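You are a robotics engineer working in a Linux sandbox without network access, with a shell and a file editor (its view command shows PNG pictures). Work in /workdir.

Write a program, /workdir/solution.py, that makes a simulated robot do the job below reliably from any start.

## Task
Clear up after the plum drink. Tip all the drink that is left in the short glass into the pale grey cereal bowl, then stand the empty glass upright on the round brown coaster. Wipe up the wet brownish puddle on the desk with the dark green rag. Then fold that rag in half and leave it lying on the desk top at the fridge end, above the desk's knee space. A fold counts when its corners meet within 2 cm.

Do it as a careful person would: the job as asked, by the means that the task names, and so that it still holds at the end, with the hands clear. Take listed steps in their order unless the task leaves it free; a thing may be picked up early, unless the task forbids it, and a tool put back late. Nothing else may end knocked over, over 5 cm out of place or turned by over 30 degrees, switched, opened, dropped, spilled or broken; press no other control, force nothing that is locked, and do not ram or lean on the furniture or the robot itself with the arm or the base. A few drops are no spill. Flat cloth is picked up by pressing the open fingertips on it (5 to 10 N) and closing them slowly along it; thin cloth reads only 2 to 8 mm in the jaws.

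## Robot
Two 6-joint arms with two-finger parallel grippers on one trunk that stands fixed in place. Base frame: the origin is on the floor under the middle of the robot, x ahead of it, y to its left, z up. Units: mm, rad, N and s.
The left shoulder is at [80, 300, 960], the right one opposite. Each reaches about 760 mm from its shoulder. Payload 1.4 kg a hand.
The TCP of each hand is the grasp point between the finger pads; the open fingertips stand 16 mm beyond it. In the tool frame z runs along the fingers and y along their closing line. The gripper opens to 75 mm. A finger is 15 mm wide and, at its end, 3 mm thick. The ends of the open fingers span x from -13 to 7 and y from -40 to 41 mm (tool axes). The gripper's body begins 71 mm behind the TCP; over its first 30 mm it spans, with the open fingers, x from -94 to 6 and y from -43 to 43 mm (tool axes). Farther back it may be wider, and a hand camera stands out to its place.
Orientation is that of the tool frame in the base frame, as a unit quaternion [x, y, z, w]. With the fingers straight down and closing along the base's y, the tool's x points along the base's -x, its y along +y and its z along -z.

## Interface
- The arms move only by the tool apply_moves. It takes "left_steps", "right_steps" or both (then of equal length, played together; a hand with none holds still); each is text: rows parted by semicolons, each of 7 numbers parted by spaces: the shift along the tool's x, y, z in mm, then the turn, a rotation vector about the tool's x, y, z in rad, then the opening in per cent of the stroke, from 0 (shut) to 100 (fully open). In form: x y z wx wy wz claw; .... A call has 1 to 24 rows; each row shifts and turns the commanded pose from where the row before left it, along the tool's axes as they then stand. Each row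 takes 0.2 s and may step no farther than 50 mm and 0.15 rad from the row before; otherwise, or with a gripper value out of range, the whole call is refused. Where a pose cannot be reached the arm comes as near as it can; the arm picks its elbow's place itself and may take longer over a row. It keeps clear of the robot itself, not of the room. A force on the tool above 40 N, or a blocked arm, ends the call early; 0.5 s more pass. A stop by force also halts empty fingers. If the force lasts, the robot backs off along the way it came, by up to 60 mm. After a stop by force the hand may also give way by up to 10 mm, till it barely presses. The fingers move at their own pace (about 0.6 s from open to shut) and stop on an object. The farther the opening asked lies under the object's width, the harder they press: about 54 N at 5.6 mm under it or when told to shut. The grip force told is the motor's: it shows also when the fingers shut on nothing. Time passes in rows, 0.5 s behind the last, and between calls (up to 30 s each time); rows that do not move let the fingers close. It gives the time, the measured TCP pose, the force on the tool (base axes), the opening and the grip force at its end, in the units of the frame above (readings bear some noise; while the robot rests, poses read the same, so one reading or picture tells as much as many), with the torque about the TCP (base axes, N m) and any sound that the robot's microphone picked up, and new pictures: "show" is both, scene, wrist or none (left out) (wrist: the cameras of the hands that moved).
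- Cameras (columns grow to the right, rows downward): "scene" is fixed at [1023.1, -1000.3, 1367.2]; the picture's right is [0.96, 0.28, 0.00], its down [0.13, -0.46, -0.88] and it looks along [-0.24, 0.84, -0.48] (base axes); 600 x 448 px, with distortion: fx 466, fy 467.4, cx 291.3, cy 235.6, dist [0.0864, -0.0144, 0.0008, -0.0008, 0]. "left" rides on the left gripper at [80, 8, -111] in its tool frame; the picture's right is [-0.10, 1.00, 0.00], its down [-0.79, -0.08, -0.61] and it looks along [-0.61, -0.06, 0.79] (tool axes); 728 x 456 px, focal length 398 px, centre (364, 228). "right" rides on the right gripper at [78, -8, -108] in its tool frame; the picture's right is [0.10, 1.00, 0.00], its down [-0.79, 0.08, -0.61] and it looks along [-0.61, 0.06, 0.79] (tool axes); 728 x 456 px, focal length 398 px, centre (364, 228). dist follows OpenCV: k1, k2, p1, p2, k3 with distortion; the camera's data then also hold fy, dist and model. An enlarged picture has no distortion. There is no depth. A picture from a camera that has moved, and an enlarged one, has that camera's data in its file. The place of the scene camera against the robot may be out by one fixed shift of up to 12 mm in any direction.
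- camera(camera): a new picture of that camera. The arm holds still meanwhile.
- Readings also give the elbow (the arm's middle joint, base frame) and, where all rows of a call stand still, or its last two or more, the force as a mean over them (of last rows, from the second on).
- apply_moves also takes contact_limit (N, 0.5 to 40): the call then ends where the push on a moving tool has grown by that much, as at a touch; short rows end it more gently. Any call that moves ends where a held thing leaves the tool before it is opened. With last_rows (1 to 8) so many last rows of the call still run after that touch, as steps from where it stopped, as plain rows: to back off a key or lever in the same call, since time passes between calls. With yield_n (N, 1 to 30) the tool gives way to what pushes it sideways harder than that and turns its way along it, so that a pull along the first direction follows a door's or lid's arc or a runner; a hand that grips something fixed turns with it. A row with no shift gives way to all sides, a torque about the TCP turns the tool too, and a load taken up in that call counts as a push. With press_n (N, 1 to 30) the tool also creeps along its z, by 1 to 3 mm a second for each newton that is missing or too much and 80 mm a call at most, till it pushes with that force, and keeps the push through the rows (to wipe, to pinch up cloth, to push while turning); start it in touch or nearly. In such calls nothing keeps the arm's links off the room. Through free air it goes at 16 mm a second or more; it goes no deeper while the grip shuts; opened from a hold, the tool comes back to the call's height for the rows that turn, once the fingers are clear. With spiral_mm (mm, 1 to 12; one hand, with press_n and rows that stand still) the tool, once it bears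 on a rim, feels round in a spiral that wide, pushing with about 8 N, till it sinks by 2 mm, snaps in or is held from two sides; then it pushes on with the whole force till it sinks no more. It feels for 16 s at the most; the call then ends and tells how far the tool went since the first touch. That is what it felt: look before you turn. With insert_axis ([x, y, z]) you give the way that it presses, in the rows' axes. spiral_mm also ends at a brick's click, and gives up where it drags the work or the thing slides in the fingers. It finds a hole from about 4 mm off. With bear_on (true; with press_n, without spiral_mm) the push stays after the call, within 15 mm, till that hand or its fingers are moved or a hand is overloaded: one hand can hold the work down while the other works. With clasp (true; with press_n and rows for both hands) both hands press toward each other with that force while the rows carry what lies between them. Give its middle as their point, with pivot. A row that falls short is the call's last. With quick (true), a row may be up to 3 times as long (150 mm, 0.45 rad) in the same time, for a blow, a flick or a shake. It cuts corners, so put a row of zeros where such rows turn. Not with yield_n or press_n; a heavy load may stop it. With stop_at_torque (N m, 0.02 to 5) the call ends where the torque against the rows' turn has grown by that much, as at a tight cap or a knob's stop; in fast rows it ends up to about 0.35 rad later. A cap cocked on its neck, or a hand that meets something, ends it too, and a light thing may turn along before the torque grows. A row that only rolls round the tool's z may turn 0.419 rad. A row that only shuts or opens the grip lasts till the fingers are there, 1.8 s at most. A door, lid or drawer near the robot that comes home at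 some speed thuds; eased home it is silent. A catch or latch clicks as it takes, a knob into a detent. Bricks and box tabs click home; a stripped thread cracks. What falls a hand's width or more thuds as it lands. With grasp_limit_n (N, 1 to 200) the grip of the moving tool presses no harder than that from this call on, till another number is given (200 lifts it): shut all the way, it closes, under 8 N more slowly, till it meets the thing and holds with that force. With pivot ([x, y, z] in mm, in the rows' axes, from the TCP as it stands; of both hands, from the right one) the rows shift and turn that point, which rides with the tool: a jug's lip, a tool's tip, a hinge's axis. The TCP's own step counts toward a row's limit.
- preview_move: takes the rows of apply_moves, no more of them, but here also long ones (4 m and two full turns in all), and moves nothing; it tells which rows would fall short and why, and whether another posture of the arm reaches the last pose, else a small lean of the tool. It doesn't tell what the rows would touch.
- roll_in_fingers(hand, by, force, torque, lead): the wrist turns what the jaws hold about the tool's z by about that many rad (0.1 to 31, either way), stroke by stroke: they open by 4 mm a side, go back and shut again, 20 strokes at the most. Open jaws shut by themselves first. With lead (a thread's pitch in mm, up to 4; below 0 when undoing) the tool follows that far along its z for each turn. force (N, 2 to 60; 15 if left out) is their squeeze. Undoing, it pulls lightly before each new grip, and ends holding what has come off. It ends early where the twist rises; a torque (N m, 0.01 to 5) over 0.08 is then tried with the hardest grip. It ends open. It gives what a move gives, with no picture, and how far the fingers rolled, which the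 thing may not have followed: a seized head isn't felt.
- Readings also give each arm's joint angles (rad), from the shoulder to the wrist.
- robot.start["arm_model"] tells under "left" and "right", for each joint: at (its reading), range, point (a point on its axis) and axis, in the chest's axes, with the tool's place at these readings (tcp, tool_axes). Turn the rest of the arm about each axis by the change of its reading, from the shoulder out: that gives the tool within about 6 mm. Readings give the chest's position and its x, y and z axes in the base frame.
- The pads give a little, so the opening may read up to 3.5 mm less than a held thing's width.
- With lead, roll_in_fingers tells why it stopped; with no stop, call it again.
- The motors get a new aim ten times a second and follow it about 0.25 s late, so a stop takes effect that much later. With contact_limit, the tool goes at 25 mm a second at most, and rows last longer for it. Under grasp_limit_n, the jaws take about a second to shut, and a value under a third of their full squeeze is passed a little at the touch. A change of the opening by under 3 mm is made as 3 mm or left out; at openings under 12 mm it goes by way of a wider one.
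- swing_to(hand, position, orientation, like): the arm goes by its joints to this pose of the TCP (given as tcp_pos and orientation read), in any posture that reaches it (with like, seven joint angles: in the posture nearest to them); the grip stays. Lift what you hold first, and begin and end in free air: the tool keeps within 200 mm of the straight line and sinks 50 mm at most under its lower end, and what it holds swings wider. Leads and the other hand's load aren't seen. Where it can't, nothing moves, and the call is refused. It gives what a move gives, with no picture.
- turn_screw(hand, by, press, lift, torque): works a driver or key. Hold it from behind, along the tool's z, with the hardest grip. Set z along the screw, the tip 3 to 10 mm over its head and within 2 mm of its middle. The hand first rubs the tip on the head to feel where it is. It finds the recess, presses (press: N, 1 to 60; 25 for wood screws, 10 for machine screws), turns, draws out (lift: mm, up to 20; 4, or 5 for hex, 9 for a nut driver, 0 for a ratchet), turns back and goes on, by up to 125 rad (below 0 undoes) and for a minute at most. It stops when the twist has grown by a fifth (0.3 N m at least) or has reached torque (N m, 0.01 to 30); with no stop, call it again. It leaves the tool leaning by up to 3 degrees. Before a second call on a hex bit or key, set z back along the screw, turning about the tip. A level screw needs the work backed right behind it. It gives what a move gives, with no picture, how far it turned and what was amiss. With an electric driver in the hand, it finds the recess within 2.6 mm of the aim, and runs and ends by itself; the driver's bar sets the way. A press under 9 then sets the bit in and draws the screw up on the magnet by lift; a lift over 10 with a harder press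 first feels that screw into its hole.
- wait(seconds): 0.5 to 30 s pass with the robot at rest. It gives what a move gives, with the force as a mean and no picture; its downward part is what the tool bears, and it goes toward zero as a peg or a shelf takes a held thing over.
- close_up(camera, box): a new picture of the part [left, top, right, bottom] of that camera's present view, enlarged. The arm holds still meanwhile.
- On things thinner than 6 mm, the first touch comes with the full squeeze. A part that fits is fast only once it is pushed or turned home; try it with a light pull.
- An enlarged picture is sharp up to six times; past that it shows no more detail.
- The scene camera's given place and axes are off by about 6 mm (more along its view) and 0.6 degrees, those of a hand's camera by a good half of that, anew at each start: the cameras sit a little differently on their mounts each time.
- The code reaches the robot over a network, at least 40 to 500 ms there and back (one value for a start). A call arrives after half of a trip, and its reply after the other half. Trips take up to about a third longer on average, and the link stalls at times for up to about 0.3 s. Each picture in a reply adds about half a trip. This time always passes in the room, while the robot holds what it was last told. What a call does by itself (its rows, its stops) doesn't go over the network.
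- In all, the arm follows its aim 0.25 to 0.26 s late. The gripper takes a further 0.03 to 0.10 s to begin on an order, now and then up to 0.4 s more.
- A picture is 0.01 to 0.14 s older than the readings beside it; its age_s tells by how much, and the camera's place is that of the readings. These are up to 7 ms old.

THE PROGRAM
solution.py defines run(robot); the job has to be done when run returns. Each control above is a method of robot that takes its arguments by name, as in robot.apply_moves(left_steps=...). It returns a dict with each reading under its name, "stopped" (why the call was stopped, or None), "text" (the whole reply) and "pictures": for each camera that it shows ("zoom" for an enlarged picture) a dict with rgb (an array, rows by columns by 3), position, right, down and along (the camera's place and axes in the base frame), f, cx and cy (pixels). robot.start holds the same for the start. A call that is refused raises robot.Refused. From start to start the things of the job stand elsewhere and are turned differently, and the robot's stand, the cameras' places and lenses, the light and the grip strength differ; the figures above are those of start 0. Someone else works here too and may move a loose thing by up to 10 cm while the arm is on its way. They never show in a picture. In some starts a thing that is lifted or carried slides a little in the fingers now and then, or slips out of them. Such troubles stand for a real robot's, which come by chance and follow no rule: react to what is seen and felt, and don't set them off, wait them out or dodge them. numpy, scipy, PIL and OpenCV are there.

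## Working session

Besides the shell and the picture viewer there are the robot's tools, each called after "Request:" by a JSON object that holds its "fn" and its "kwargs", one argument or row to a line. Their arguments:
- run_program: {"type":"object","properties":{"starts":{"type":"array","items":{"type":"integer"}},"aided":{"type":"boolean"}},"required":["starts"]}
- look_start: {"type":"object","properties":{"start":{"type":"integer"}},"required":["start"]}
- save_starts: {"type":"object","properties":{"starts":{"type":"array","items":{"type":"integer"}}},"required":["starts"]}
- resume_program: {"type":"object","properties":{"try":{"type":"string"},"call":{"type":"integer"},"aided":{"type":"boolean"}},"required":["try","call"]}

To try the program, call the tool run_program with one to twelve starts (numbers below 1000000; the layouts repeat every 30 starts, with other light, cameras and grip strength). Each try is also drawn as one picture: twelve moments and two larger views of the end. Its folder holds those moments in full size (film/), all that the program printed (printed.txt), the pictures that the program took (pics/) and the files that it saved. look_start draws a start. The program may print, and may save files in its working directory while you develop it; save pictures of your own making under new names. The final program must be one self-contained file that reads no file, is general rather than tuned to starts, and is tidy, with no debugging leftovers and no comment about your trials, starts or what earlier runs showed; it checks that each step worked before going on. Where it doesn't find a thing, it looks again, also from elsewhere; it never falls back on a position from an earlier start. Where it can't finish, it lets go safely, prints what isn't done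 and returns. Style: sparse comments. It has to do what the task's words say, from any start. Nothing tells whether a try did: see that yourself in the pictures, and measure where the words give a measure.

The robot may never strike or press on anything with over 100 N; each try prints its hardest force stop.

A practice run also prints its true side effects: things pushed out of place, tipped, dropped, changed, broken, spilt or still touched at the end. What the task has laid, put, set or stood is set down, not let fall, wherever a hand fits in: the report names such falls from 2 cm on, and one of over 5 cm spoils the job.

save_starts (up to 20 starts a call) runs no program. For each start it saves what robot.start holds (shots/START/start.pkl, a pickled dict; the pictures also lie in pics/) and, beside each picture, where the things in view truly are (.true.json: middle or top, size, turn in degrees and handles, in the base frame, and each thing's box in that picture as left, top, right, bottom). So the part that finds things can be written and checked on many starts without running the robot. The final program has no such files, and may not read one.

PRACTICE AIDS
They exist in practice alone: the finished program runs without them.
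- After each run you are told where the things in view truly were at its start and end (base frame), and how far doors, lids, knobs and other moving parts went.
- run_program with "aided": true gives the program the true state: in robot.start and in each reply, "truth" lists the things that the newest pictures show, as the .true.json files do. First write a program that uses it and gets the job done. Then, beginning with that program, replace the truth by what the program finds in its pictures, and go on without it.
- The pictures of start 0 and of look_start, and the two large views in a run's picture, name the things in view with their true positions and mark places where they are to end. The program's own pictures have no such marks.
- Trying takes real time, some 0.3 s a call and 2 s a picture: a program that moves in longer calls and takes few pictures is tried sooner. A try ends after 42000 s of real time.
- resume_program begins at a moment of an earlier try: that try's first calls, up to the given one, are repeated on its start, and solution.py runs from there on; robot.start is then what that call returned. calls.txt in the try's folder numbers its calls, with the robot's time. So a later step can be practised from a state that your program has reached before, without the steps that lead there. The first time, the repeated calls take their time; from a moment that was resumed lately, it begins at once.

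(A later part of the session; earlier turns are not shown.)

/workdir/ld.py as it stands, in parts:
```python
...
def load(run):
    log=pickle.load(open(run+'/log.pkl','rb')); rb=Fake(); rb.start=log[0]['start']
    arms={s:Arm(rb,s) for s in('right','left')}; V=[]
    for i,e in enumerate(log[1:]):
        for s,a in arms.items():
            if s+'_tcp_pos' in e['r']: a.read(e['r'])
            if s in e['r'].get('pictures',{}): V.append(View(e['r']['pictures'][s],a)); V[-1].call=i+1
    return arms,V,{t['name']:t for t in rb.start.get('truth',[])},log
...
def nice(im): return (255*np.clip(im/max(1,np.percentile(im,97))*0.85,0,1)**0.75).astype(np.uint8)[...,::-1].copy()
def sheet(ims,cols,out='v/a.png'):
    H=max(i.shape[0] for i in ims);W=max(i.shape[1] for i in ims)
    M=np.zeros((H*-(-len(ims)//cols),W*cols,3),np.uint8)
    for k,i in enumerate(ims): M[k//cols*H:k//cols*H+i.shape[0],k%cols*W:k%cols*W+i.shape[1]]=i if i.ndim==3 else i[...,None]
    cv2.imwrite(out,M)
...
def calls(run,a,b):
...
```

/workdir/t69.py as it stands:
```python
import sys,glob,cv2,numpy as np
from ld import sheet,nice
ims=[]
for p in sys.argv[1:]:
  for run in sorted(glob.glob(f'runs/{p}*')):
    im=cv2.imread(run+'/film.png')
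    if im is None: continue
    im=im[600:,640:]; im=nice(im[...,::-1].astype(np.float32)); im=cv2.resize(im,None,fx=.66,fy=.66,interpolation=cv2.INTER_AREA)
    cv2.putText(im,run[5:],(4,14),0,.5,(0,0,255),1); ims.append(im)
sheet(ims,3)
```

View /workdir/v/a.png

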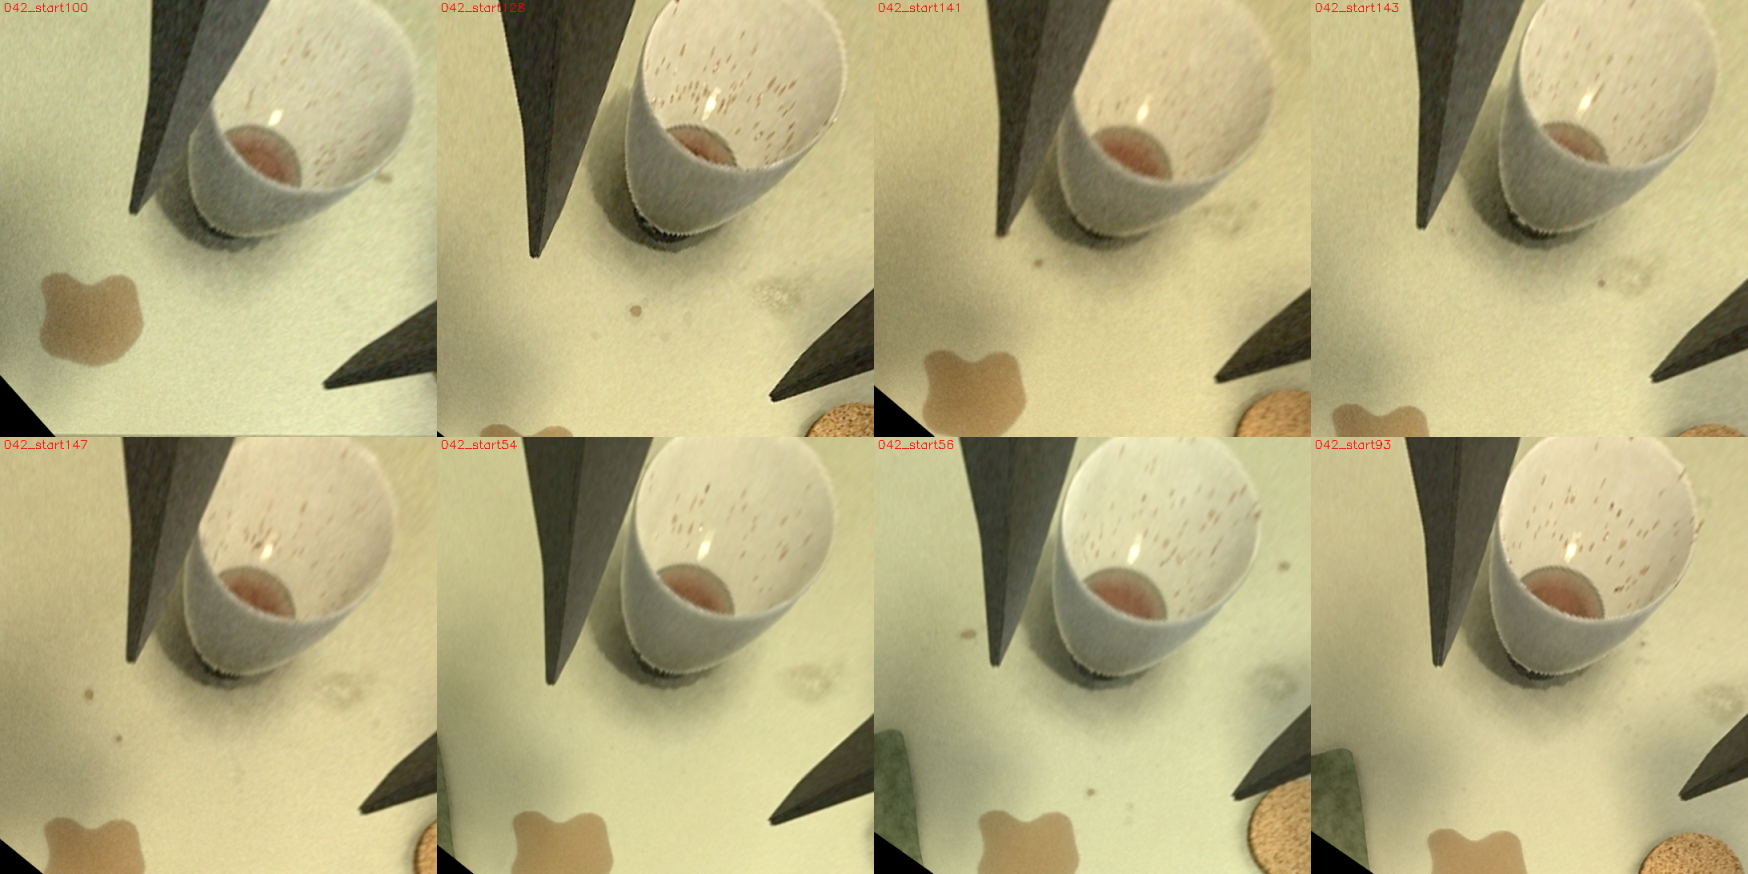

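Request:
{"fn": "run_program", "kwargs": {
  "starts": [300,301,302,303,304,305,306,307,308,309,310,311]
}}

```text
start 300: the program ran to its end; ended at 290 s after 139 calls; force stops 0; side effects: none; picture: runs/043_start300/film.png
truly, at the start (base frame, mm): short glass middle [819.0, -266.0, 816.0], turned -33.0 degrees; cereal bowl middle [760.0, -90.0, 814.0], turned -41.0 degrees; coaster middle [566.0, -218.0, 783.0], turned -69.0 degrees; green rag middle [553.0, 209.0, 787.0], its own corners [[446.0, 281.0, 783.0], [449.0, 266.0, 790.0], [626.0, 300.0, 790.0], [625.0, 303.0, 783.0]], 53% lying open; wide desk drawer middle [652.0, -76.0, 670.0], slid to 0.0 (shut 0.0, open 340.0)
truly, at the end (base frame, mm): short glass middle [572.0, -217.0, 822.0], turned -22.0 degrees; cereal bowl middle [760.0, -90.0, 814.0], turned -41.0 degrees; coaster middle [566.0, -219.0, 783.0], turned -69.0 degrees; green rag middle [559.0, 142.0, 787.0], its own corners [[471.0, 225.0, 783.0], [479.0, 216.0, 790.0], [644.0, 217.0, 797.0], [650.0, 215.0, 784.0]], 52% lying open
truly, parts that move: wide desk drawer slides from 0 (shut) to 340 (open) mm: 0 at the start, 0 to 0 on the way, 0 at the end; chair seat turns from 0 (shut) to 360 (open) degrees: 0 at the start, 0 to 0 on the way, 0 at the end

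start 301: the program ran to its end; ended at 246 s after 129 calls; force stops 0; side effects: none; picture: runs/043_start301/film.png
truly, at the start (base frame, mm): short glass middle [720.0, -245.0, 816.0], turned -60.0 degrees; cereal bowl middle [753.0, -79.0, 814.0], turned 91.0 degrees; coaster middle [552.0, -328.0, 783.0], turned -77.0 degrees; green rag middle [553.0, 209.0, 787.0], its own corners [[446.0, 281.0, 783.0], [449.0, 266.0, 790.0], [626.0, 300.0, 790.0], [625.0, 303.0, 783.0]], 53% lying open; desk top fridge end top [790.0, -90.0, 780.0], turned -90.0 degrees; wide desk drawer middle [652.0, -76.0, 670.0], slid to 0.0 (shut 0.0, open 340.0)
truly, at the end (base frame, mm): short glass middle [552.0, -331.0, 822.0], turned -69.0 degrees; cereal bowl middle [753.0, -79.0, 814.0], turned 91.0 degrees; coaster middle [552.0, -328.0, 783.0], turned -77.0 degrees; green rag middle [557.0, 137.0, 787.0], its own corners [[470.0, 221.0, 783.0], [477.0, 216.0, 789.0], [646.0, 208.0, 791.0], [649.0, 205.0, 784.0]], 52% lying open; desk top fridge end top [790.0, -90.0, 780.0], turned -90.0 degrees
truly, parts that move: wide desk drawer slides from 0 (shut) to 340 (open) mm: 0 at the start, 0 to 0 on the way, 0 at the end; top desk drawer slides from 0 (shut) to 340 (open) mm: 0 at the start, 0 to 0 on the way, 0 at the end; chair seat turns from 0 (shut) to 360 (open) degrees: 0 at the start, 0 to 0 on the way, 0 at the end

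start 302: the program ran to its end; ended at 284 s after 144 calls; force stops 0; side effects: none; picture: runs/043_start302/film.png
truly, at the start (base frame, mm): short glass middle [782.0, -198.0, 816.0], turned 110.0 degrees; cereal bowl middle [728.0, -30.0, 814.0], turned -43.0 degrees; coaster middle [513.0, -217.0, 783.0], turned 114.0 degrees; green rag middle [553.0, 209.0, 787.0], its own corners [[446.0, 281.0, 783.0], [449.0, 266.0, 790.0], [626.0, 300.0, 790.0], [625.0, 303.0, 783.0]], 53% lying open; wide desk drawer middle [652.0, -76.0, 670.0], slid to 0.0 (shut 0.0, open 340.0)
truly, at the end (base frame, mm): short glass middle [512.0, -217.0, 822.0], turned 112.0 degrees; cereal bowl middle [728.0, -30.0, 814.0], turned -43.0 degrees; coaster middle [513.0, -217.0, 783.0], turned 114.0 degrees; green rag middle [553.0, 134.0, 787.0], its own corners [[470.0, 220.0, 783.0], [465.0, 217.0, 788.0], [638.0, 206.0, 796.0], [647.0, 202.0, 784.0]], 53% lying open; desk top fridge end top [790.0, -90.0, 780.0], turned -90.0 degrees
truly, parts that move: wide desk drawer slides from 0 (shut) to 340 (open) mm: 0 at the start, 0 to 0 on the way, 0 at the end; chair seat turns from 0 (shut) to 360 (open) degrees: 0 at the start, 0 to 0 on the way, 0 at the end

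start 303: the program ran to its end; ended at 242 s after 137 calls; force stops 0; side effects: none; picture: runs/043_start303/film.png
truly, at the start (base frame, mm): short glass middle [688.0, -297.0, 816.0], turned 52.0 degrees; cereal bowl middle [770.0, -42.0, 814.0], turned -162.0 degrees; coaster middle [537.0, -182.0, 783.0], turned -160.0 degrees; green rag middle [553.0, 209.0, 787.0], its own corners [[446.0, 281.0, 783.0], [449.0, 266.0, 790.0], [626.0, 300.0, 790.0], [625.0, 303.0, 783.0]], 53% lying open; desk top fridge end top [790.0, -90.0, 780.0], turned -90.0 degrees; wide desk drawer middle [652.0, -76.0, 670.0], slid to 0.0 (shut 0.0, open 340.0)
truly, at the end (base frame, mm): short glass middle [536.0, -182.0, 822.0], turned 65.0 degrees; cereal bowl middle [770.0, -42.0, 814.0], turned -162.0 degrees; coaster middle [537.0, -182.0, 783.0], turned -160.0 degrees; green rag middle [557.0, 144.0, 787.0], its own corners [[469.0, 226.0, 783.0], [470.0, 224.0, 790.0], [643.0, 222.0, 792.0], [648.0, 214.0, 784.0]], 52% lying open; desk top fridge end top [790.0, -90.0, 780.0], turned -90.0 degrees
truly, parts that move: wide desk drawer slides from 0 (shut) to 340 (open) mm: 0 at the start, 0 to 0 on the way, 0 at the end; chair seat turns from 0 (shut) to 360 (open) degrees: 0 at the start, 0 to 0 on the way, 0 at the end

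start 304: the program ran to its end; ended at 276 s after 135 calls; force stops 0; side effects: none; picture: runs/043_start304/film.png
truly, at the start (base frame, mm): short glass middle [694.0, -235.0, 816.0], turned 45.0 degrees; cereal bowl middle [726.0, -72.0, 814.0], turned -81.0 degrees; coaster middle [521.0, -291.0, 783.0], turned 128.0 degrees; green rag middle [553.0, 259.0, 787.0], its own corners [[446.0, 331.0, 783.0], [449.0, 316.0, 790.0], [626.0, 350.0, 790.0], [625.0, 353.0, 783.0]], 53% lying open; desk top fridge end top [790.0, -40.0, 780.0], turned -90.0 degrees; wide desk drawer middle [652.0, -26.0, 670.0], slid to 0.0 (shut 0.0, open 340.0)
truly, at the end (base frame, mm): short glass middle [521.0, -292.0, 822.0], turned 52.0 degrees; cereal bowl middle [726.0, -72.0, 814.0], turned -81.0 degrees; coaster middle [521.0, -291.0, 783.0], turned 128.0 degrees; green rag middle [556.0, 143.0, 787.0], its own corners [[466.0, 220.0, 783.0], [464.0, 225.0, 788.0], [638.0, 221.0, 796.0], [645.0, 215.0, 784.0]], 52% lying open; desk top fridge end top [790.0, -40.0, 780.0], turned -90.0 degrees
truly, parts that move: wide desk drawer slides from 0 (shut) to 340 (open) mm: 0 at the start, 0 to 0 on the way, 0 at the end; top desk drawer slides from 0 (shut) to 340 (open) mm: 0 at the start, 0 to 0 on the way, 0 at the end; chair seat turns from 0 (shut) to 360 (open) degrees: 0 at the start, 0 to 0 on the way, 0 at the end

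start 305: the program ran to its end; ended at 242 s after 129 calls; force stops 0; side effects: none; picture: runs/043_start305/film.png
truly, at the start (base frame, mm): short glass middle [751.0, -376.0, 816.0], turned 174.0 degrees; cereal bowl middle [723.0, -160.0, 814.0], turned -1.0 degrees; coaster middle [513.0, -287.0, 783.0], turned 13.0 degrees; green rag middle [553.0, 159.0, 787.0], its own corners [[446.0, 231.0, 783.0], [449.0, 216.0, 790.0], [626.0, 250.0, 790.0], [625.0, 253.0, 783.0]], 53% lying open; desk top fridge end top [790.0, -140.0, 780.0], turned -90.0 degrees; wide desk drawer middle [652.0, -126.0, 670.0], slid to 0.0 (shut 0.0, open 340.0)
truly, at the end (base frame, mm): short glass middle [514.0, -288.0, 822.0], turned -178.0 degrees; cereal bowl middle [723.0, -160.0, 814.0], turned -1.0 degrees; coaster middle [513.0, -287.0, 783.0], turned 13.0 degrees; green rag middle [551.0, 139.0, 787.0], its own corners [[461.0, 219.0, 783.0], [464.0, 221.0, 790.0], [637.0, 215.0, 792.0], [641.0, 213.0, 784.0]], 52% lying open; desk top fridge end top [790.0, -140.0, 780.0], turned -90.0 degrees
truly, parts that move: wide desk drawer slides from 0 (shut) to 340 (open) mm: 0 at the start, 0 to 0 on the way, 0 at the end; top desk drawer slides from 0 (shut) to 340 (open) mm: 0 at the start, 0 to 0 on the way, 0 at the end; chair seat turns from 0 (shut) to 360 (open) degrees: 0 at the start, 0 to 0 on the way, 0 at the end

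start 306: the program ran to its end; ended at 251 s after 136 calls; force stops 0; side effects: none; picture: runs/043_start306/film.png
truly, at the start (base frame, mm): short glass middle [718.0, -252.0, 816.0], turned -54.0 degrees; cereal bowl middle [765.0, -57.0, 814.0], turned 131.0 degrees; coaster middle [567.0, -263.0, 783.0], turned -50.0 degrees; green rag middle [553.0, 209.0, 787.0], its own corners [[446.0, 281.0, 783.0], [449.0, 266.0, 790.0], [626.0, 300.0, 790.0], [625.0, 303.0, 783.0]], 53% lying open; desk top fridge end top [790.0, -90.0, 780.0], turned -90.0 degrees; wide desk drawer middle [652.0, -76.0, 670.0], slid to 0.0 (shut 0.0, open 340.0)
truly, at the end (base frame, mm): short glass middle [570.0, -263.0, 822.0], turned -52.0 degrees; cereal bowl middle [765.0, -57.0, 814.0], turned 131.0 degrees; coaster middle [567.0, -263.0, 783.0], turned -50.0 degrees; green rag middle [554.0, 143.0, 787.0], its own corners [[459.0, 216.0, 783.0], [462.0, 219.0, 789.0], [636.0, 225.0, 793.0], [638.0, 221.0, 784.0]], 52% lying open; desk top fridge end top [790.0, -90.0, 780.0], turned -90.0 degrees
truly, parts that move: wide desk drawer slides from 0 (shut) to 340 (open) mm: 0 at the start, 0 to 0 on the way, 0 at the end; chair seat turns from 0 (shut) to 360 (open) degrees: 0 at the start, 0 to 0 on the way, 0 at the end; top desk drawer slides from 0 (shut) to 340 (open) mm: 0 at the start, 0 to 0 on the way, 0 at the end

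start 307: the program ran to its end; ended at 258 s after 134 calls; force stops 0; side effects: none; picture: runs/043_start307/film.png
truly, at the start (base frame, mm): short glass middle [641.0, -296.0, 816.0], turned -56.0 degrees; cereal bowl middle [717.0, -120.0, 814.0], turned -87.0 degrees; coaster middle [491.0, -341.0, 783.0], turned 156.0 degrees; green rag middle [553.0, 159.0, 787.0], its own corners [[446.0, 231.0, 783.0], [449.0, 216.0, 790.0], [626.0, 250.0, 790.0], [625.0, 253.0, 783.0]], 53% lying open; desk top fridge end top [790.0, -140.0, 780.0], turned -90.0 degrees; wide desk drawer middle [652.0, -126.0, 670.0], slid to 0.0 (shut 0.0, open 340.0)
truly, at the end (base frame, mm): short glass middle [496.0, -343.0, 822.0], turned -62.0 degrees; cereal bowl middle [717.0, -120.0, 814.0], turned -87.0 degrees; coaster middle [491.0, -341.0, 783.0], turned 156.0 degrees; green rag middle [554.0, 140.0, 787.0], its own corners [[461.0, 220.0, 783.0], [462.0, 218.0, 793.0], [639.0, 219.0, 794.0], [641.0, 217.0, 784.0]], 52% lying open; desk top fridge end top [790.0, -140.0, 780.0], turned -90.0 degrees
truly, parts that move: wide desk drawer slides from 0 (shut) to 340 (open) mm: 0 at the start, 0 to 0 on the way, 0 at the end; chair seat turns from 0 (shut) to 360 (open) degrees: 0 at the start, 0 to 0 on the way, 0 at the end; top desk drawer slides from 0 (shut) to 340 (open) mm: 0 at the start, 0 to 0 on the way, 0 at the end

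start 308: the program ran to its end; ended at 274 s after 142 calls; force stops 0; side effects: none; picture: runs/043_start308/film.png
truly, at the start (base frame, mm): short glass middle [806.0, -302.0, 816.0], turned 132.0 degrees; cereal bowl middle [800.0, -113.0, 814.0], turned 151.0 degrees; coaster middle [560.0, -284.0, 783.0], turned 13.0 degrees; green rag middle [553.0, 209.0, 787.0], its own corners [[446.0, 281.0, 783.0], [449.0, 266.0, 790.0], [626.0, 300.0, 790.0], [625.0, 303.0, 783.0]], 53% lying open; wide desk drawer middle [652.0, -76.0, 670.0], slid to 0.0 (shut 0.0, open 340.0)
truly, at the end (base frame, mm): short glass middle [566.0, -285.0, 822.0], turned 132.0 degrees; cereal bowl middle [800.0, -113.0, 814.0], turned 151.0 degrees; coaster middle [559.0, -284.0, 783.0], turned 13.0 degrees; green rag middle [560.0, 143.0, 787.0], its own corners [[472.0, 228.0, 783.0], [482.0, 216.0, 790.0], [649.0, 215.0, 796.0], [651.0, 216.0, 784.0]], 51% lying open
truly, parts that move: wide desk drawer slides from 0 (shut) to 340 (open) mm: 0 at the start, 0 to 0 on the way, 0 at the end; top desk drawer slides from 0 (shut) to 340 (open) mm: 0 at the start, 0 to 0 on the way, 0 at the end; chair seat turns from 0 (shut) to 360 (open) degrees: 0 at the start, 0 to 0 on the way, 0 at the end

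start 309: the program ran to its end; ended at 322 s after 141 calls; force stops 0; side effects: none; picture: runs/043_start309/film.png
truly, at the start (base frame, mm): short glass middle [691.0, -312.0, 816.0], turned 169.0 degrees; cereal bowl middle [703.0, -137.0, 814.0], turned 54.0 degrees; coaster middle [501.0, -240.0, 783.0], turned 168.0 degrees; green rag middle [553.0, 259.0, 787.0], its own corners [[446.0, 331.0, 783.0], [449.0, 316.0, 790.0], [626.0, 350.0, 790.0], [625.0, 353.0, 783.0]], 53% lying open; desk top fridge end top [790.0, -40.0, 780.0], turned -90.0 degrees; wide desk drawer middle [652.0, -26.0, 670.0], slid to 0.0 (shut 0.0, open 340.0)
truly, at the end (base frame, mm): short glass middle [502.0, -241.0, 822.0], turned -175.0 degrees; cereal bowl middle [703.0, -137.0, 814.0], turned 54.0 degrees; coaster middle [501.0, -240.0, 783.0], turned 168.0 degrees; green rag middle [555.0, 145.0, 787.0], its own corners [[465.0, 228.0, 783.0], [477.0, 220.0, 790.0], [642.0, 220.0, 792.0], [644.0, 216.0, 783.0]], 52% lying open; desk top fridge end top [790.0, -40.0, 780.0], turned -90.0 degrees
truly, parts that move: wide desk drawer slides from 0 (shut) to 340 (open) mm: 0 at the start, 0 to 0 on the way, 0 at the end; top desk drawer slides from 0 (shut) to 340 (open) mm: 0 at the start, 0 to 0 on the way, 0 at the end; chair seat turns from 0 (shut) to 360 (open) degrees: 0 at the start, 0 to 0 on the way, 0 at the end

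start 310: the program ran to its end; ended at 100 s after 55 calls; force stops 0; side effects: glass tipped; spilled 37 ml or g; spilled 12 ml, which were soaked up; glass was dropped, not set down; something was spilt; picture: runs/043_start310/film.png
truly, at the start (base frame, mm): short glass middle [762.0, -409.0, 816.0], turned -149.0 degrees; cereal bowl middle [659.0, -160.0, 814.0], turned -177.0 degrees; coaster middle [518.0, -395.0, 783.0], turned 114.0 degrees; green rag middle [553.0, 159.0, 787.0], its own corners [[446.0, 231.0, 783.0], [449.0, 216.0, 790.0], [626.0, 250.0, 790.0], [625.0, 253.0, 783.0]], 53% lying open; desk top fridge end top [790.0, -140.0, 780.0], turned -90.0 degrees; top desk drawer middle [656.0, -719.0, 672.0], slid to 0.0 (shut 0.0, open 340.0)
truly, at the end (base frame, mm): short glass middle [753.0, -216.0, 815.0], turned 160.0 degrees; cereal bowl middle [659.0, -160.0, 814.0], turned -177.0 degrees; coaster middle [518.0, -395.0, 783.0], turned 114.0 degrees; green rag middle [553.0, 159.0, 787.0], its own corners [[446.0, 231.0, 783.0], [449.0, 216.0, 790.0], [626.0, 250.0, 790.0], [625.0, 253.0, 783.0]], 53% lying open; wide desk drawer middle [652.0, -126.0, 670.0], slid to 0.0 (shut 0.0, open 340.0)
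truly, parts that move: top desk drawer slides from 0 (shut) to 340 (open) mm: 0 at the start, 0 to 0 on the way, 0 at the end; wide desk drawer slides from 0 (shut) to 340 (open) mm: 0 at the start, 0 to 0 on the way, 0 at the end
The glass slipped from the fingers. Some drink may be spilt.
Stopped: the glass was not found. Not done: empty the glass and stand it on the coaster; wipe up the puddle; fold the rag and leave it at the fridge end.

start 311: the program ran to its end; ended at 231 s after 129 calls; force stops 0; side effects: none; picture: runs/043_start311/film.png
truly, at the start (base frame, mm): short glass middle [738.0, -303.0, 816.0], turned 145.0 degrees; cereal bowl middle [684.0, -95.0, 814.0], turned 95.0 degrees; coaster middle [574.0, -360.0, 783.0], turned -21.0 degrees; green rag middle [553.0, 209.0, 787.0], its own corners [[446.0, 281.0, 783.0], [449.0, 266.0, 790.0], [626.0, 300.0, 790.0], [625.0, 303.0, 783.0]], 53% lying open; desk top fridge end top [790.0, -90.0, 780.0], turned -90.0 degrees; wide desk drawer middle [652.0, -76.0, 670.0], slid to 0.0 (shut 0.0, open 340.0)
truly, at the end (base frame, mm): short glass middle [573.0, -362.0, 822.0], turned 139.0 degrees; cereal bowl middle [684.0, -95.0, 814.0], turned 95.0 degrees; coaster middle [574.0, -360.0, 783.0], turned -21.0 degrees; green rag middle [545.0, 138.0, 788.0], its own corners [[457.0, 215.0, 783.0], [451.0, 217.0, 788.0], [628.0, 211.0, 795.0], [636.0, 213.0, 784.0]], 52% lying open; desk top fridge end top [790.0, -90.0, 780.0], turned -90.0 degrees
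truly, parts that move: wide desk drawer slides from 0 (shut) to 340 (open) mm: 0 at the start, 0 to 0 on the way, 0 at the end; top desk drawer slides from 0 (shut) to 340 (open) mm: 0 at the start, 0 to 0 on the way, 0 at the end; chair seat turns from 0 (shut) to 360 (open) degrees: 0 at the start, 0 to 0 on the way, 0 at the end
```

```bash
cd /workdir; cmp solution.py sol_042.py && echo same; python3 - <<'P'
import numpy as np
C={300:[[471,225,783],[479,216,790],[644,217,797],[650,215,784]],301:[[470,221,783],[477,216,789],[646,208,791],[649,205,784]],
302:[[470,220,783],[465,217,788],[638,206,796],[647,202,784]],303:[[469,226,783],[470,224,790],[643,222,792],[648,214,784]],
304:[[466,220,783],[464,225,788],[638,221,796],[645,215,784]],305:[[461,219,783],[464,221,790],[637,215,792],[641,213,784]],
306:[[459,216,783],[462,219,789],[636,225,793],[638,221,784]],307:[[461,220,783],[462,218,793],[639,219,794],[641,217,784]],
308:[[472,228,783],[482,216,790],[649,215,796],[651,216,784]],309:[[465,228,783],[477,220,790],[642,220,792],[644,216,783]],
311:[[457,215,783],[451,217,788],[628,211,795],[636,213,784]]}
for s,c in C.items():
    c=np.array(c); print(s,round(np.linalg.norm(c[0]-c[1]),1),round(np.linalg.norm(c[2]-c[3]),1))
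P
wc -c runs/043*/printed.txt | head -13; sed -n 24,56p runs/043_start310/calls.txt; ls runs/043_start310/pics | grep png | tail -16; sed -i 's/sheet(ims,3)/sheet(ims,4)/' t69.py; python3 t69.py 043
```

```text
same
300 13.9 14.5
301 10.5 8.2
302 7.7 15.5
303 7.3 12.4
304 7.3 15.1
305 7.9 9.2
306 7.3 10.0
307 10.2 10.4
308 17.1 12.2
309 16.0 10.0
311 8.1 13.7
  0 runs/043_start300/printed.txt
  0 runs/043_start301/printed.txt
  0 runs/043_start302/printed.txt
  0 runs/043_start303/printed.txt
  0 runs/043_start304/printed.txt
  0 runs/043_start305/printed.txt
  0 runs/043_start306/printed.txt
  0 runs/043_start307/printed.txt
  0 runs/043_start308/printed.txt
  0 runs/043_start309/printed.txt
215 runs/043_start310/printed.txt
  0 runs/043_start311/printed.txt
215 total
24 52.2 s apply_moves
25 52.3 s camera
26 54.6 s apply_moves
27 55.9 s apply_moves
28 56.9 s apply_moves
29 57.0 s camera
30 59.4 s apply_moves
31 60.6 s apply_moves
32 63.5 s apply_moves
33 64.7 s apply_moves
34 65.7 s apply_moves
35 65.7 s camera
36 68.5 s apply_moves
37 69.9 s apply_moves
38 72.4 s apply_moves
39 75.0 s apply_moves
40 75.1 s camera
41 78.3 s apply_moves
42 78.3 s camera
43 81.5 s apply_moves
44 81.6 s camera
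45 84.8 s apply_moves
46 84.9 s camera
47 87.9 s apply_moves
48 88.0 s camera
49 91.4 s apply_moves
50 91.4 s camera
51 94.6 s apply_moves
52 94.7 s camera
53 97.5 s apply_moves
54 97.5 s camera
55 100.0 s apply_moves
018_left.png
021_right.png
022_left.png
024_right.png
025_left.png
029_right.png
034_right.png
042_right.png
048_right.png
051_right.png
053_right.png
056_right.png
058_right.png
061_right.png
063_right.png
066_right.png
```

View /workdir/v/a.png

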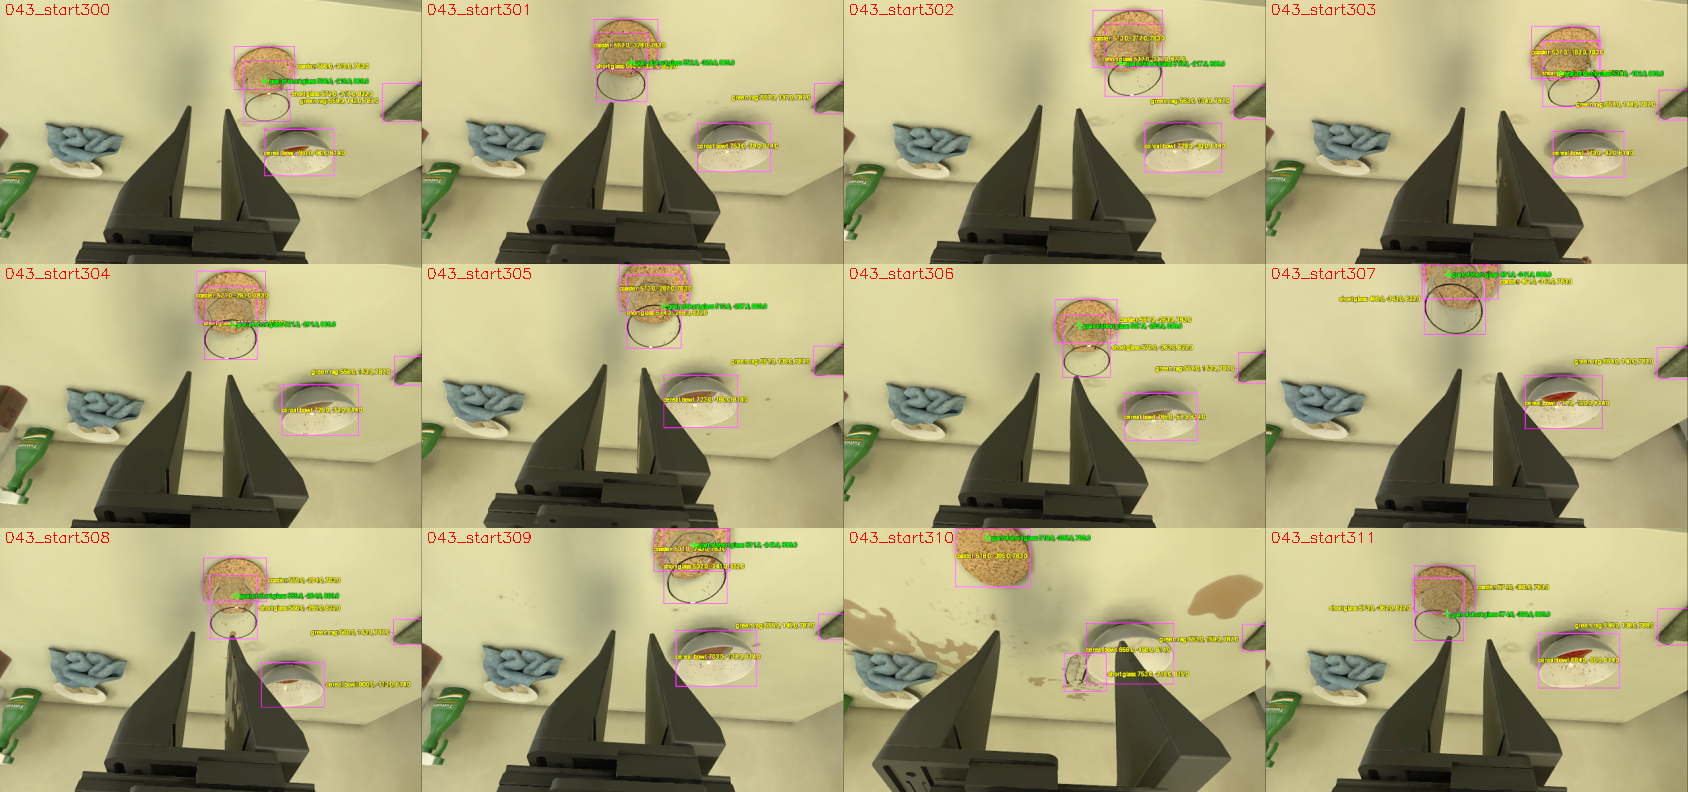

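View /workdir/runs/043_start310/film.png

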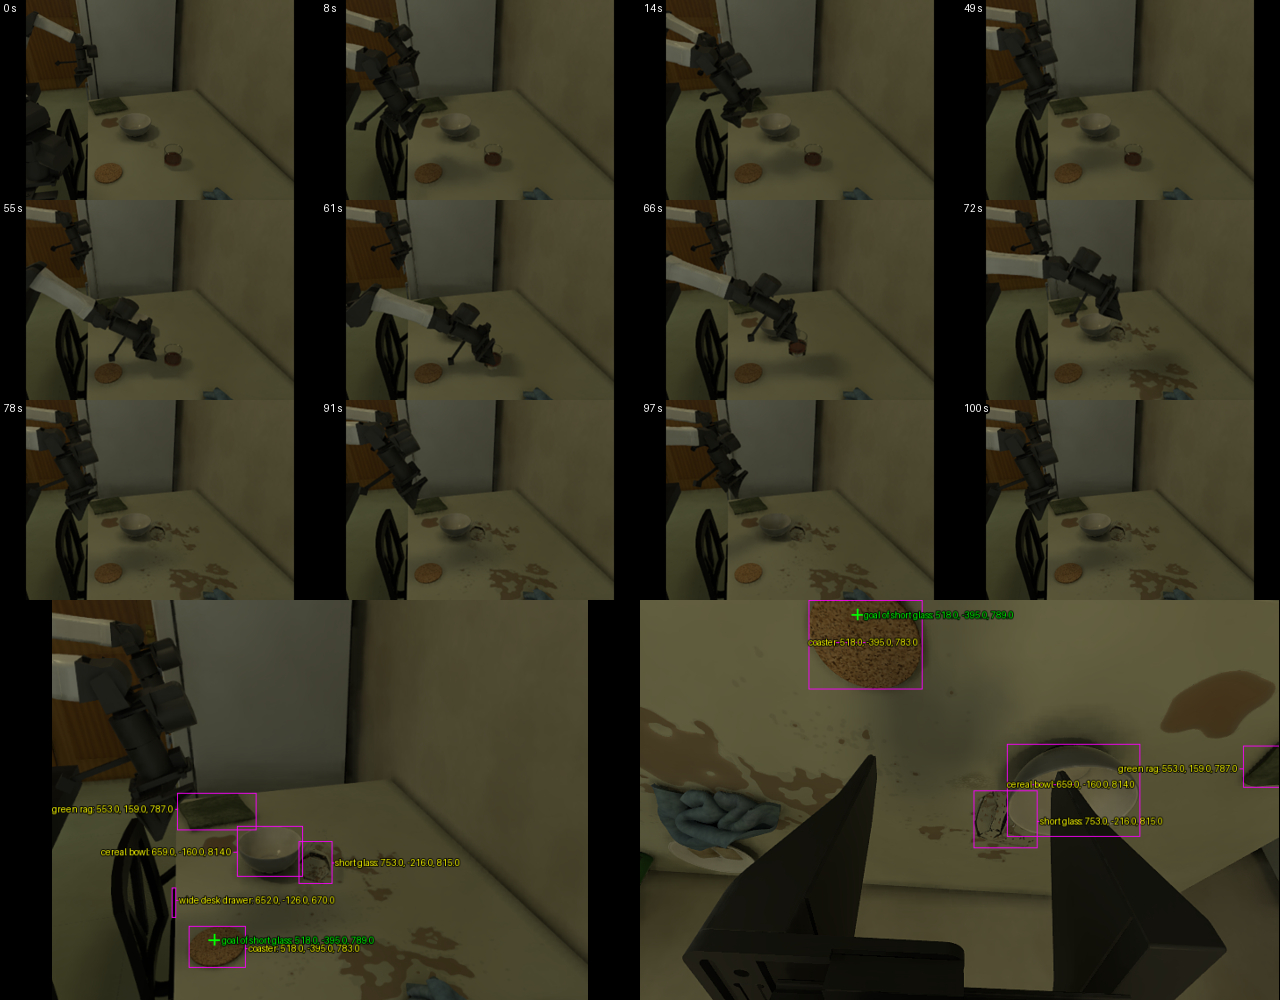

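```bash
cd /workdir; ls runs/043_start310/film; python3 - <<'P'
import cv2,glob,numpy as np,json
from ld import sheet,nice
def L(f): return nice(cv2.imread(f)[...,::-1].astype(np.float32))
f=sorted(glob.glob('runs/043_start310/film/*.png'))
ims=[L('runs/043_start310/pics/042_right.png')[::-1,::-1].copy()]
g=sorted(glob.glob('runs/042_start100/pics/*_right.png')); print([x[-13:] for x in g])
ims.append(L(g[10])[::-1,::-1].copy())
for k in (6,7): ims.append(cv2.resize(L(f[k])[100:328,60:424],None,fx=2,fy=2,interpolation=cv2.INTER_CUBIC))
sheet(ims,2)
print(json.load(open('runs/043_start310/pics/042_right.json')))
P
```

```text
00_0s.png
01_8s.png
02_14s.png
03_49s.png
04_55s.png
05_61s.png
06_66s.png
07_72s.png
08_78s.png
09_91s.png
10_97s.png
11_100s.png
['000_right.png', '003_right.png', '007_right.png', '010_right.png', '014_right.png', '017_right.png', '021_right.png', '024_right.png', '030_right.png', '036_right.png', '045_right.png', '053_right.png', '064_right.png']
{'position': [549.3, -395.3, 929.9], 'right': [0.0548, 0.9896, -0.1326], 'down': [-0.1109, 0.138, 0.9842], 'along': [0.9923, -0.0392, 0.1173], 'f': 398.5, 'cx': 364.0, 'cy': 228.0, 'age_s': 0.044}
```

View /workdir/v/a.png

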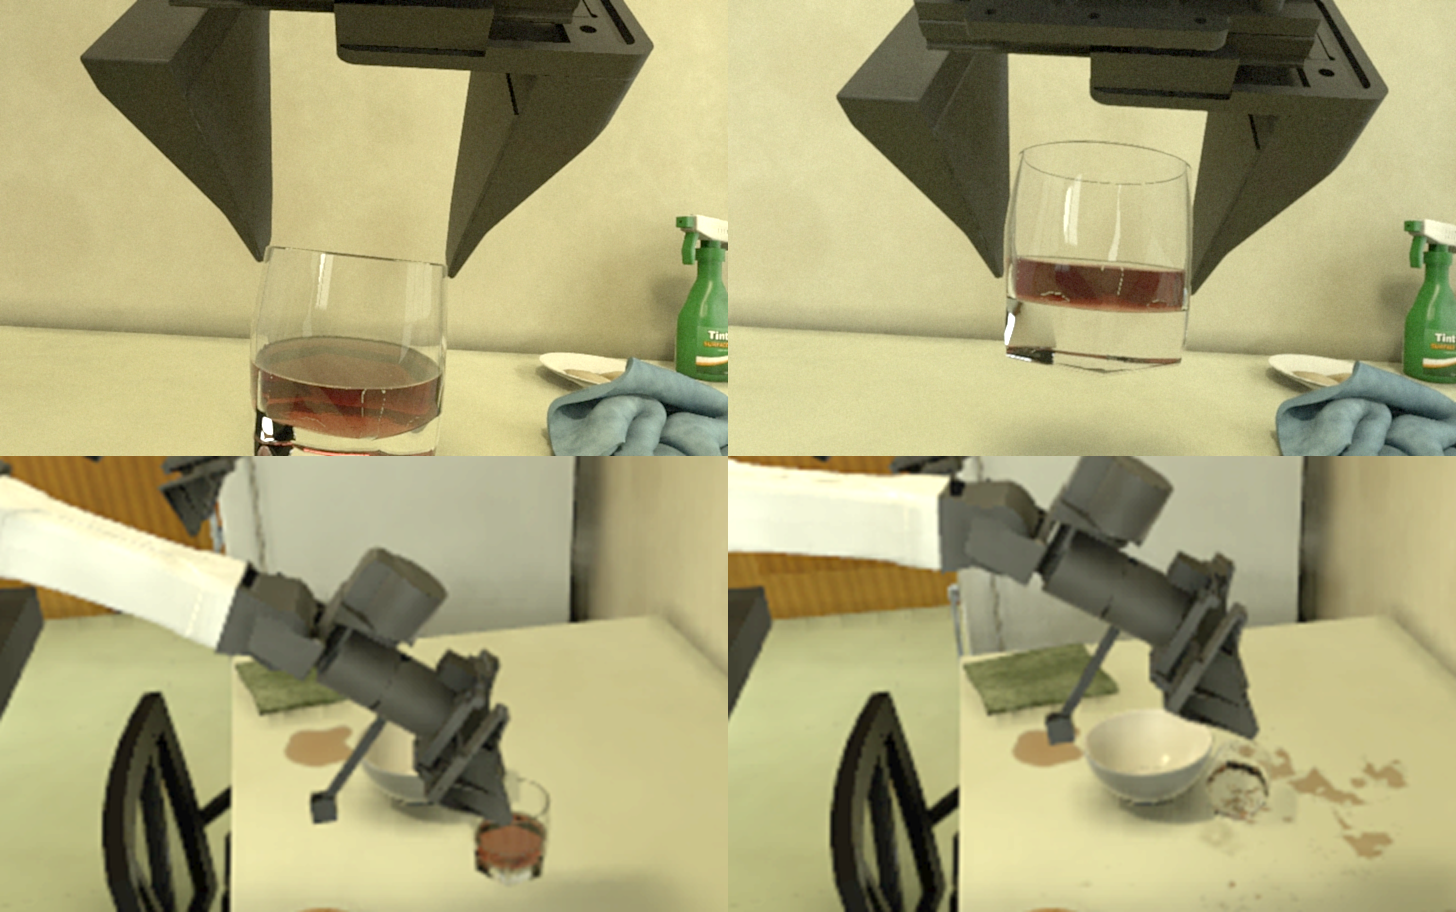

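```bash
cd /workdir; cat > solution.py <<'P'
import numpy as np
from scipy.spatial.transform import Rotation
def run(robot):
    r=robot.start; print(r['right_tcp_pos'],r['right_opening'],r['right_grasp_force'])
    R=Rotation.from_quat(r['right_orientation']).as_matrix(); d=R.T@np.array([0,0,-12.])
    for n in (6,2):
        r=robot.apply_moves(right_steps=';'.join([f'{d[0]:.3f} {d[1]:.3f} {d[2]:.3f} 0 0 0 0']*n),show='wrist')
        print(r['stopped'],r['right_tcp_pos'],r['right_opening'],r['right_grasp_force'],[(t['centre'],t.get('tilt')) for t in r['truth'] if t['name']=='short glass'])
P
```

```text
(no output)
```

Request:
{"fn": "resume_program", "kwargs": {
  "try": "043_start310",
  "call": 35,
  "aided": true
}}

```text
start 310: the program ran to its end; ended at 70 s after 2 calls; force stops 0; side effects: something was spilt; picture: runs/044_start310/film.png
truly, at the start (base frame, mm): short glass middle [762.0, -409.0, 816.0], turned -149.0 degrees; cereal bowl middle [659.0, -160.0, 814.0], turned -177.0 degrees; coaster middle [518.0, -395.0, 783.0], turned 114.0 degrees; green rag middle [553.0, 159.0, 787.0], its own corners [[446.0, 231.0, 783.0], [449.0, 216.0, 790.0], [626.0, 250.0, 790.0], [625.0, 253.0, 783.0]], 53% lying open; desk top fridge end top [790.0, -140.0, 780.0], turned -90.0 degrees; top desk drawer middle [656.0, -719.0, 672.0], slid to 0.0 (shut 0.0, open 340.0)
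truly, at the end (base frame, mm): short glass middle [712.0, -390.0, 816.0], turned 163.0 degrees; cereal bowl middle [659.0, -160.0, 814.0], turned -177.0 degrees; coaster middle [518.0, -395.0, 783.0], turned 114.0 degrees; green rag middle [553.0, 159.0, 787.0], its own corners [[446.0, 231.0, 783.0], [449.0, 216.0, 790.0], [626.0, 250.0, 790.0], [625.0, 253.0, 783.0]], 53% lying open; desk top fridge end top [790.0, -140.0, 780.0], turned -90.0 degrees; blue rag middle [843.0, -671.0, 804.0], its own corners [[834.0, -634.0, 783.0], [784.0, -736.0, 783.0], [915.0, -715.0, 786.0], [817.0, -562.0, 783.0]], 31% lying open; wide desk drawer middle [652.0, -126.0, 670.0], slid to 0.0 (shut 0.0, open 340.0)
truly, parts that move: top desk drawer slides from 0 (shut) to 340 (open) mm: 0 at the start, 0 to 0 on the way, 0 at the end; wide desk drawer slides from 0 (shut) to 340 (open) mm: 0 at the start, 0 to 0 on the way, 0 at the end
[685.0, -401.5, 942.8] 65.7 52.6
stopped in row 6 (right hand): the held thing left the tool; the commanded pose is now the measured one [698.0, -402.1, 900.6] 0.0 41.1 [([712.0, -390.0, 816.0], 0)]
None [701.2, -403.7, 885.4] 0.0 41.1 [([712.0, -390.0, 816.0], 0)]
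```

```bash
cd /workdir; cp sol_042.py solution.py
```

```text
(no output)
```

```bash
cd /workdir; cat > solution.py <<'P'
def run(robot):
    r=robot.start; print(r['right_tcp_pos'],r['right_orientation'],r['right_opening'],r['right_grasp_force'],r['right_contact_force'])
    r=robot.camera(camera='right')
    print([(t['centre'],t.get('tilt')) for t in r['truth'] if t['name']=='short glass'])
P
```

```text
(no output)
```

Request:
{"fn": "resume_program", "kwargs": {
  "try": "043_start310",
  "call": 31,
  "aided": true
}}

```text
start 310: the program ran to its end; ended at 61 s after 1 calls; force stops 0; side effects: glass is still touched; picture: runs/045_start310/film.png
truly, at the start (base frame, mm): short glass middle [762.0, -409.0, 816.0], turned -149.0 degrees; cereal bowl middle [659.0, -160.0, 814.0], turned -177.0 degrees; coaster middle [518.0, -395.0, 783.0], turned 114.0 degrees; green rag middle [553.0, 159.0, 787.0], its own corners [[446.0, 231.0, 783.0], [449.0, 216.0, 790.0], [626.0, 250.0, 790.0], [625.0, 253.0, 783.0]], 53% lying open; desk top fridge end top [790.0, -140.0, 780.0], turned -90.0 degrees; top desk drawer middle [656.0, -719.0, 672.0], slid to 0.0 (shut 0.0, open 340.0)
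truly, at the end (base frame, mm): short glass middle [762.0, -409.0, 816.0], turned -149.0 degrees; cereal bowl middle [659.0, -160.0, 814.0], turned -177.0 degrees; coaster middle [518.0, -395.0, 783.0], turned 114.0 degrees; green rag middle [553.0, 159.0, 787.0], its own corners [[446.0, 231.0, 783.0], [449.0, 216.0, 790.0], [626.0, 250.0, 790.0], [625.0, 253.0, 783.0]], 53% lying open; desk top fridge end top [790.0, -140.0, 780.0], turned -90.0 degrees; blue rag middle [843.0, -671.0, 804.0], its own corners [[834.0, -634.0, 783.0], [784.0, -736.0, 783.0], [915.0, -715.0, 786.0], [817.0, -562.0, 783.0]], 31% lying open; wide desk drawer middle [652.0, -126.0, 670.0], slid to 0.0 (shut 0.0, open 340.0); saucer middle [1000.0, -740.0, 790.0], turned -90.0 degrees
truly, parts that move: top desk drawer slides from 0 (shut) to 340 (open) mm: 0 at the start, 0 to 0 on the way, 0 at the end; wide desk drawer slides from 0 (shut) to 340 (open) mm: 0 at the start, 0 to 0 on the way, 0 at the end
[749.5, -411.6, 835.3] [0.034, 0.861, -0.05, 0.504] 69.3 53.3 [-3.2, 0.6, 1.4]
[([762.0, -409.0, 816.0], 0)]
```

```bash
cd /workdir; cp sol_042.py solution.py; python3 - <<'P'
import cv2,glob,numpy as np
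from ld import sheet,nice,calls
def L(f): return nice(cv2.imread(f)[...,::-1].astype(np.float32))[::-1,::-1].copy()
g=sorted(glob.glob('runs/045_start310/pics/*_right.png')); print(g[-3:])
sheet([L(g[-1]),L('runs/042_start100/pics/045_right.png')],2)
calls('runs/042_start100',30,40)
P
grep -E "take|find_" runs/042_start100/notes.txt | cut -c1-220 | head -5
```

```text
['runs/045_start310/pics/039_right.png']
30 r 2 t 50.3 [678.5, -400.9, 836.0] h/p -8 29 F [-0.1, 0.3, 2.2] o 74.9 0.0  []
31 camera {'camera': 'right'}
32 r 2 t 51.4 [678.5, -399.7, 836.2] h/p -8 29 F [-0.7, 0.7, 1.1] o 74.9 0.0  []
33 r 9 t 53.8 [745.3, -410.1, 833.6] h/p -8 29 F [-9.3, 1.7, 1.3] o 74.9 0.1  []
34 r 2 t 55.0 [745.8, -409.1, 833.4] h/p -8 29 F [-3.9, 1.1, 1.2] o 69.0 52.3  []
35 r 12 t 57.9 [672.7, -396.8, 931.9] h/p -8 34 F [5.7, -1.2, -3.1] o 69.0 51.6  []
36 r 4 t 59.3 [681.2, -399.3, 941.8] h/p -8 31 F [3.2, -0.5, -3.3] o 68.6 51.7  []
37 r 2 t 60.2 [681.2, -399.3, 941.8] h/p -8 31 F [1.6, -1.0, -3.2] o 68.6 52.4  []
38 camera {'camera': 'right'}
39 l 14 t 64.1 [444.5, 8.0, 1005.1] h/p -29 61 F [-4.1, 4.2, -2.5] o 74.9 0.0  []
40 camera {'camera': 'left'}
[26 t45] find_place rightview glass -> [ 752.7 -419.9  780. ] score 0.00 true [ 754.1 -418.1  816. ]
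[31 t50] find_drink rightview -> [ 760.7 -419.5  780. ] true [ 754.1 -418.1  816. ]
[34 t55] take  -> None open 69.0 trim [ -3.    1.6 -10.6] mouth [-32.8  -0.   -9.1] foot [ 753.1 -417.2  780. ] full True true [ 754.1 -418.1  816. ] tilt 0
[40 t64] find_place leftview bowl -> [ 656.9 -171.5  780. ] score 0.00 true [ 651.1 -169.1  814. ]
[47 t74] find_place leftview bowl -> [ 654.7 -167.4  780. ] score 0.00 true [ 651.1 -169.1  814. ]
```

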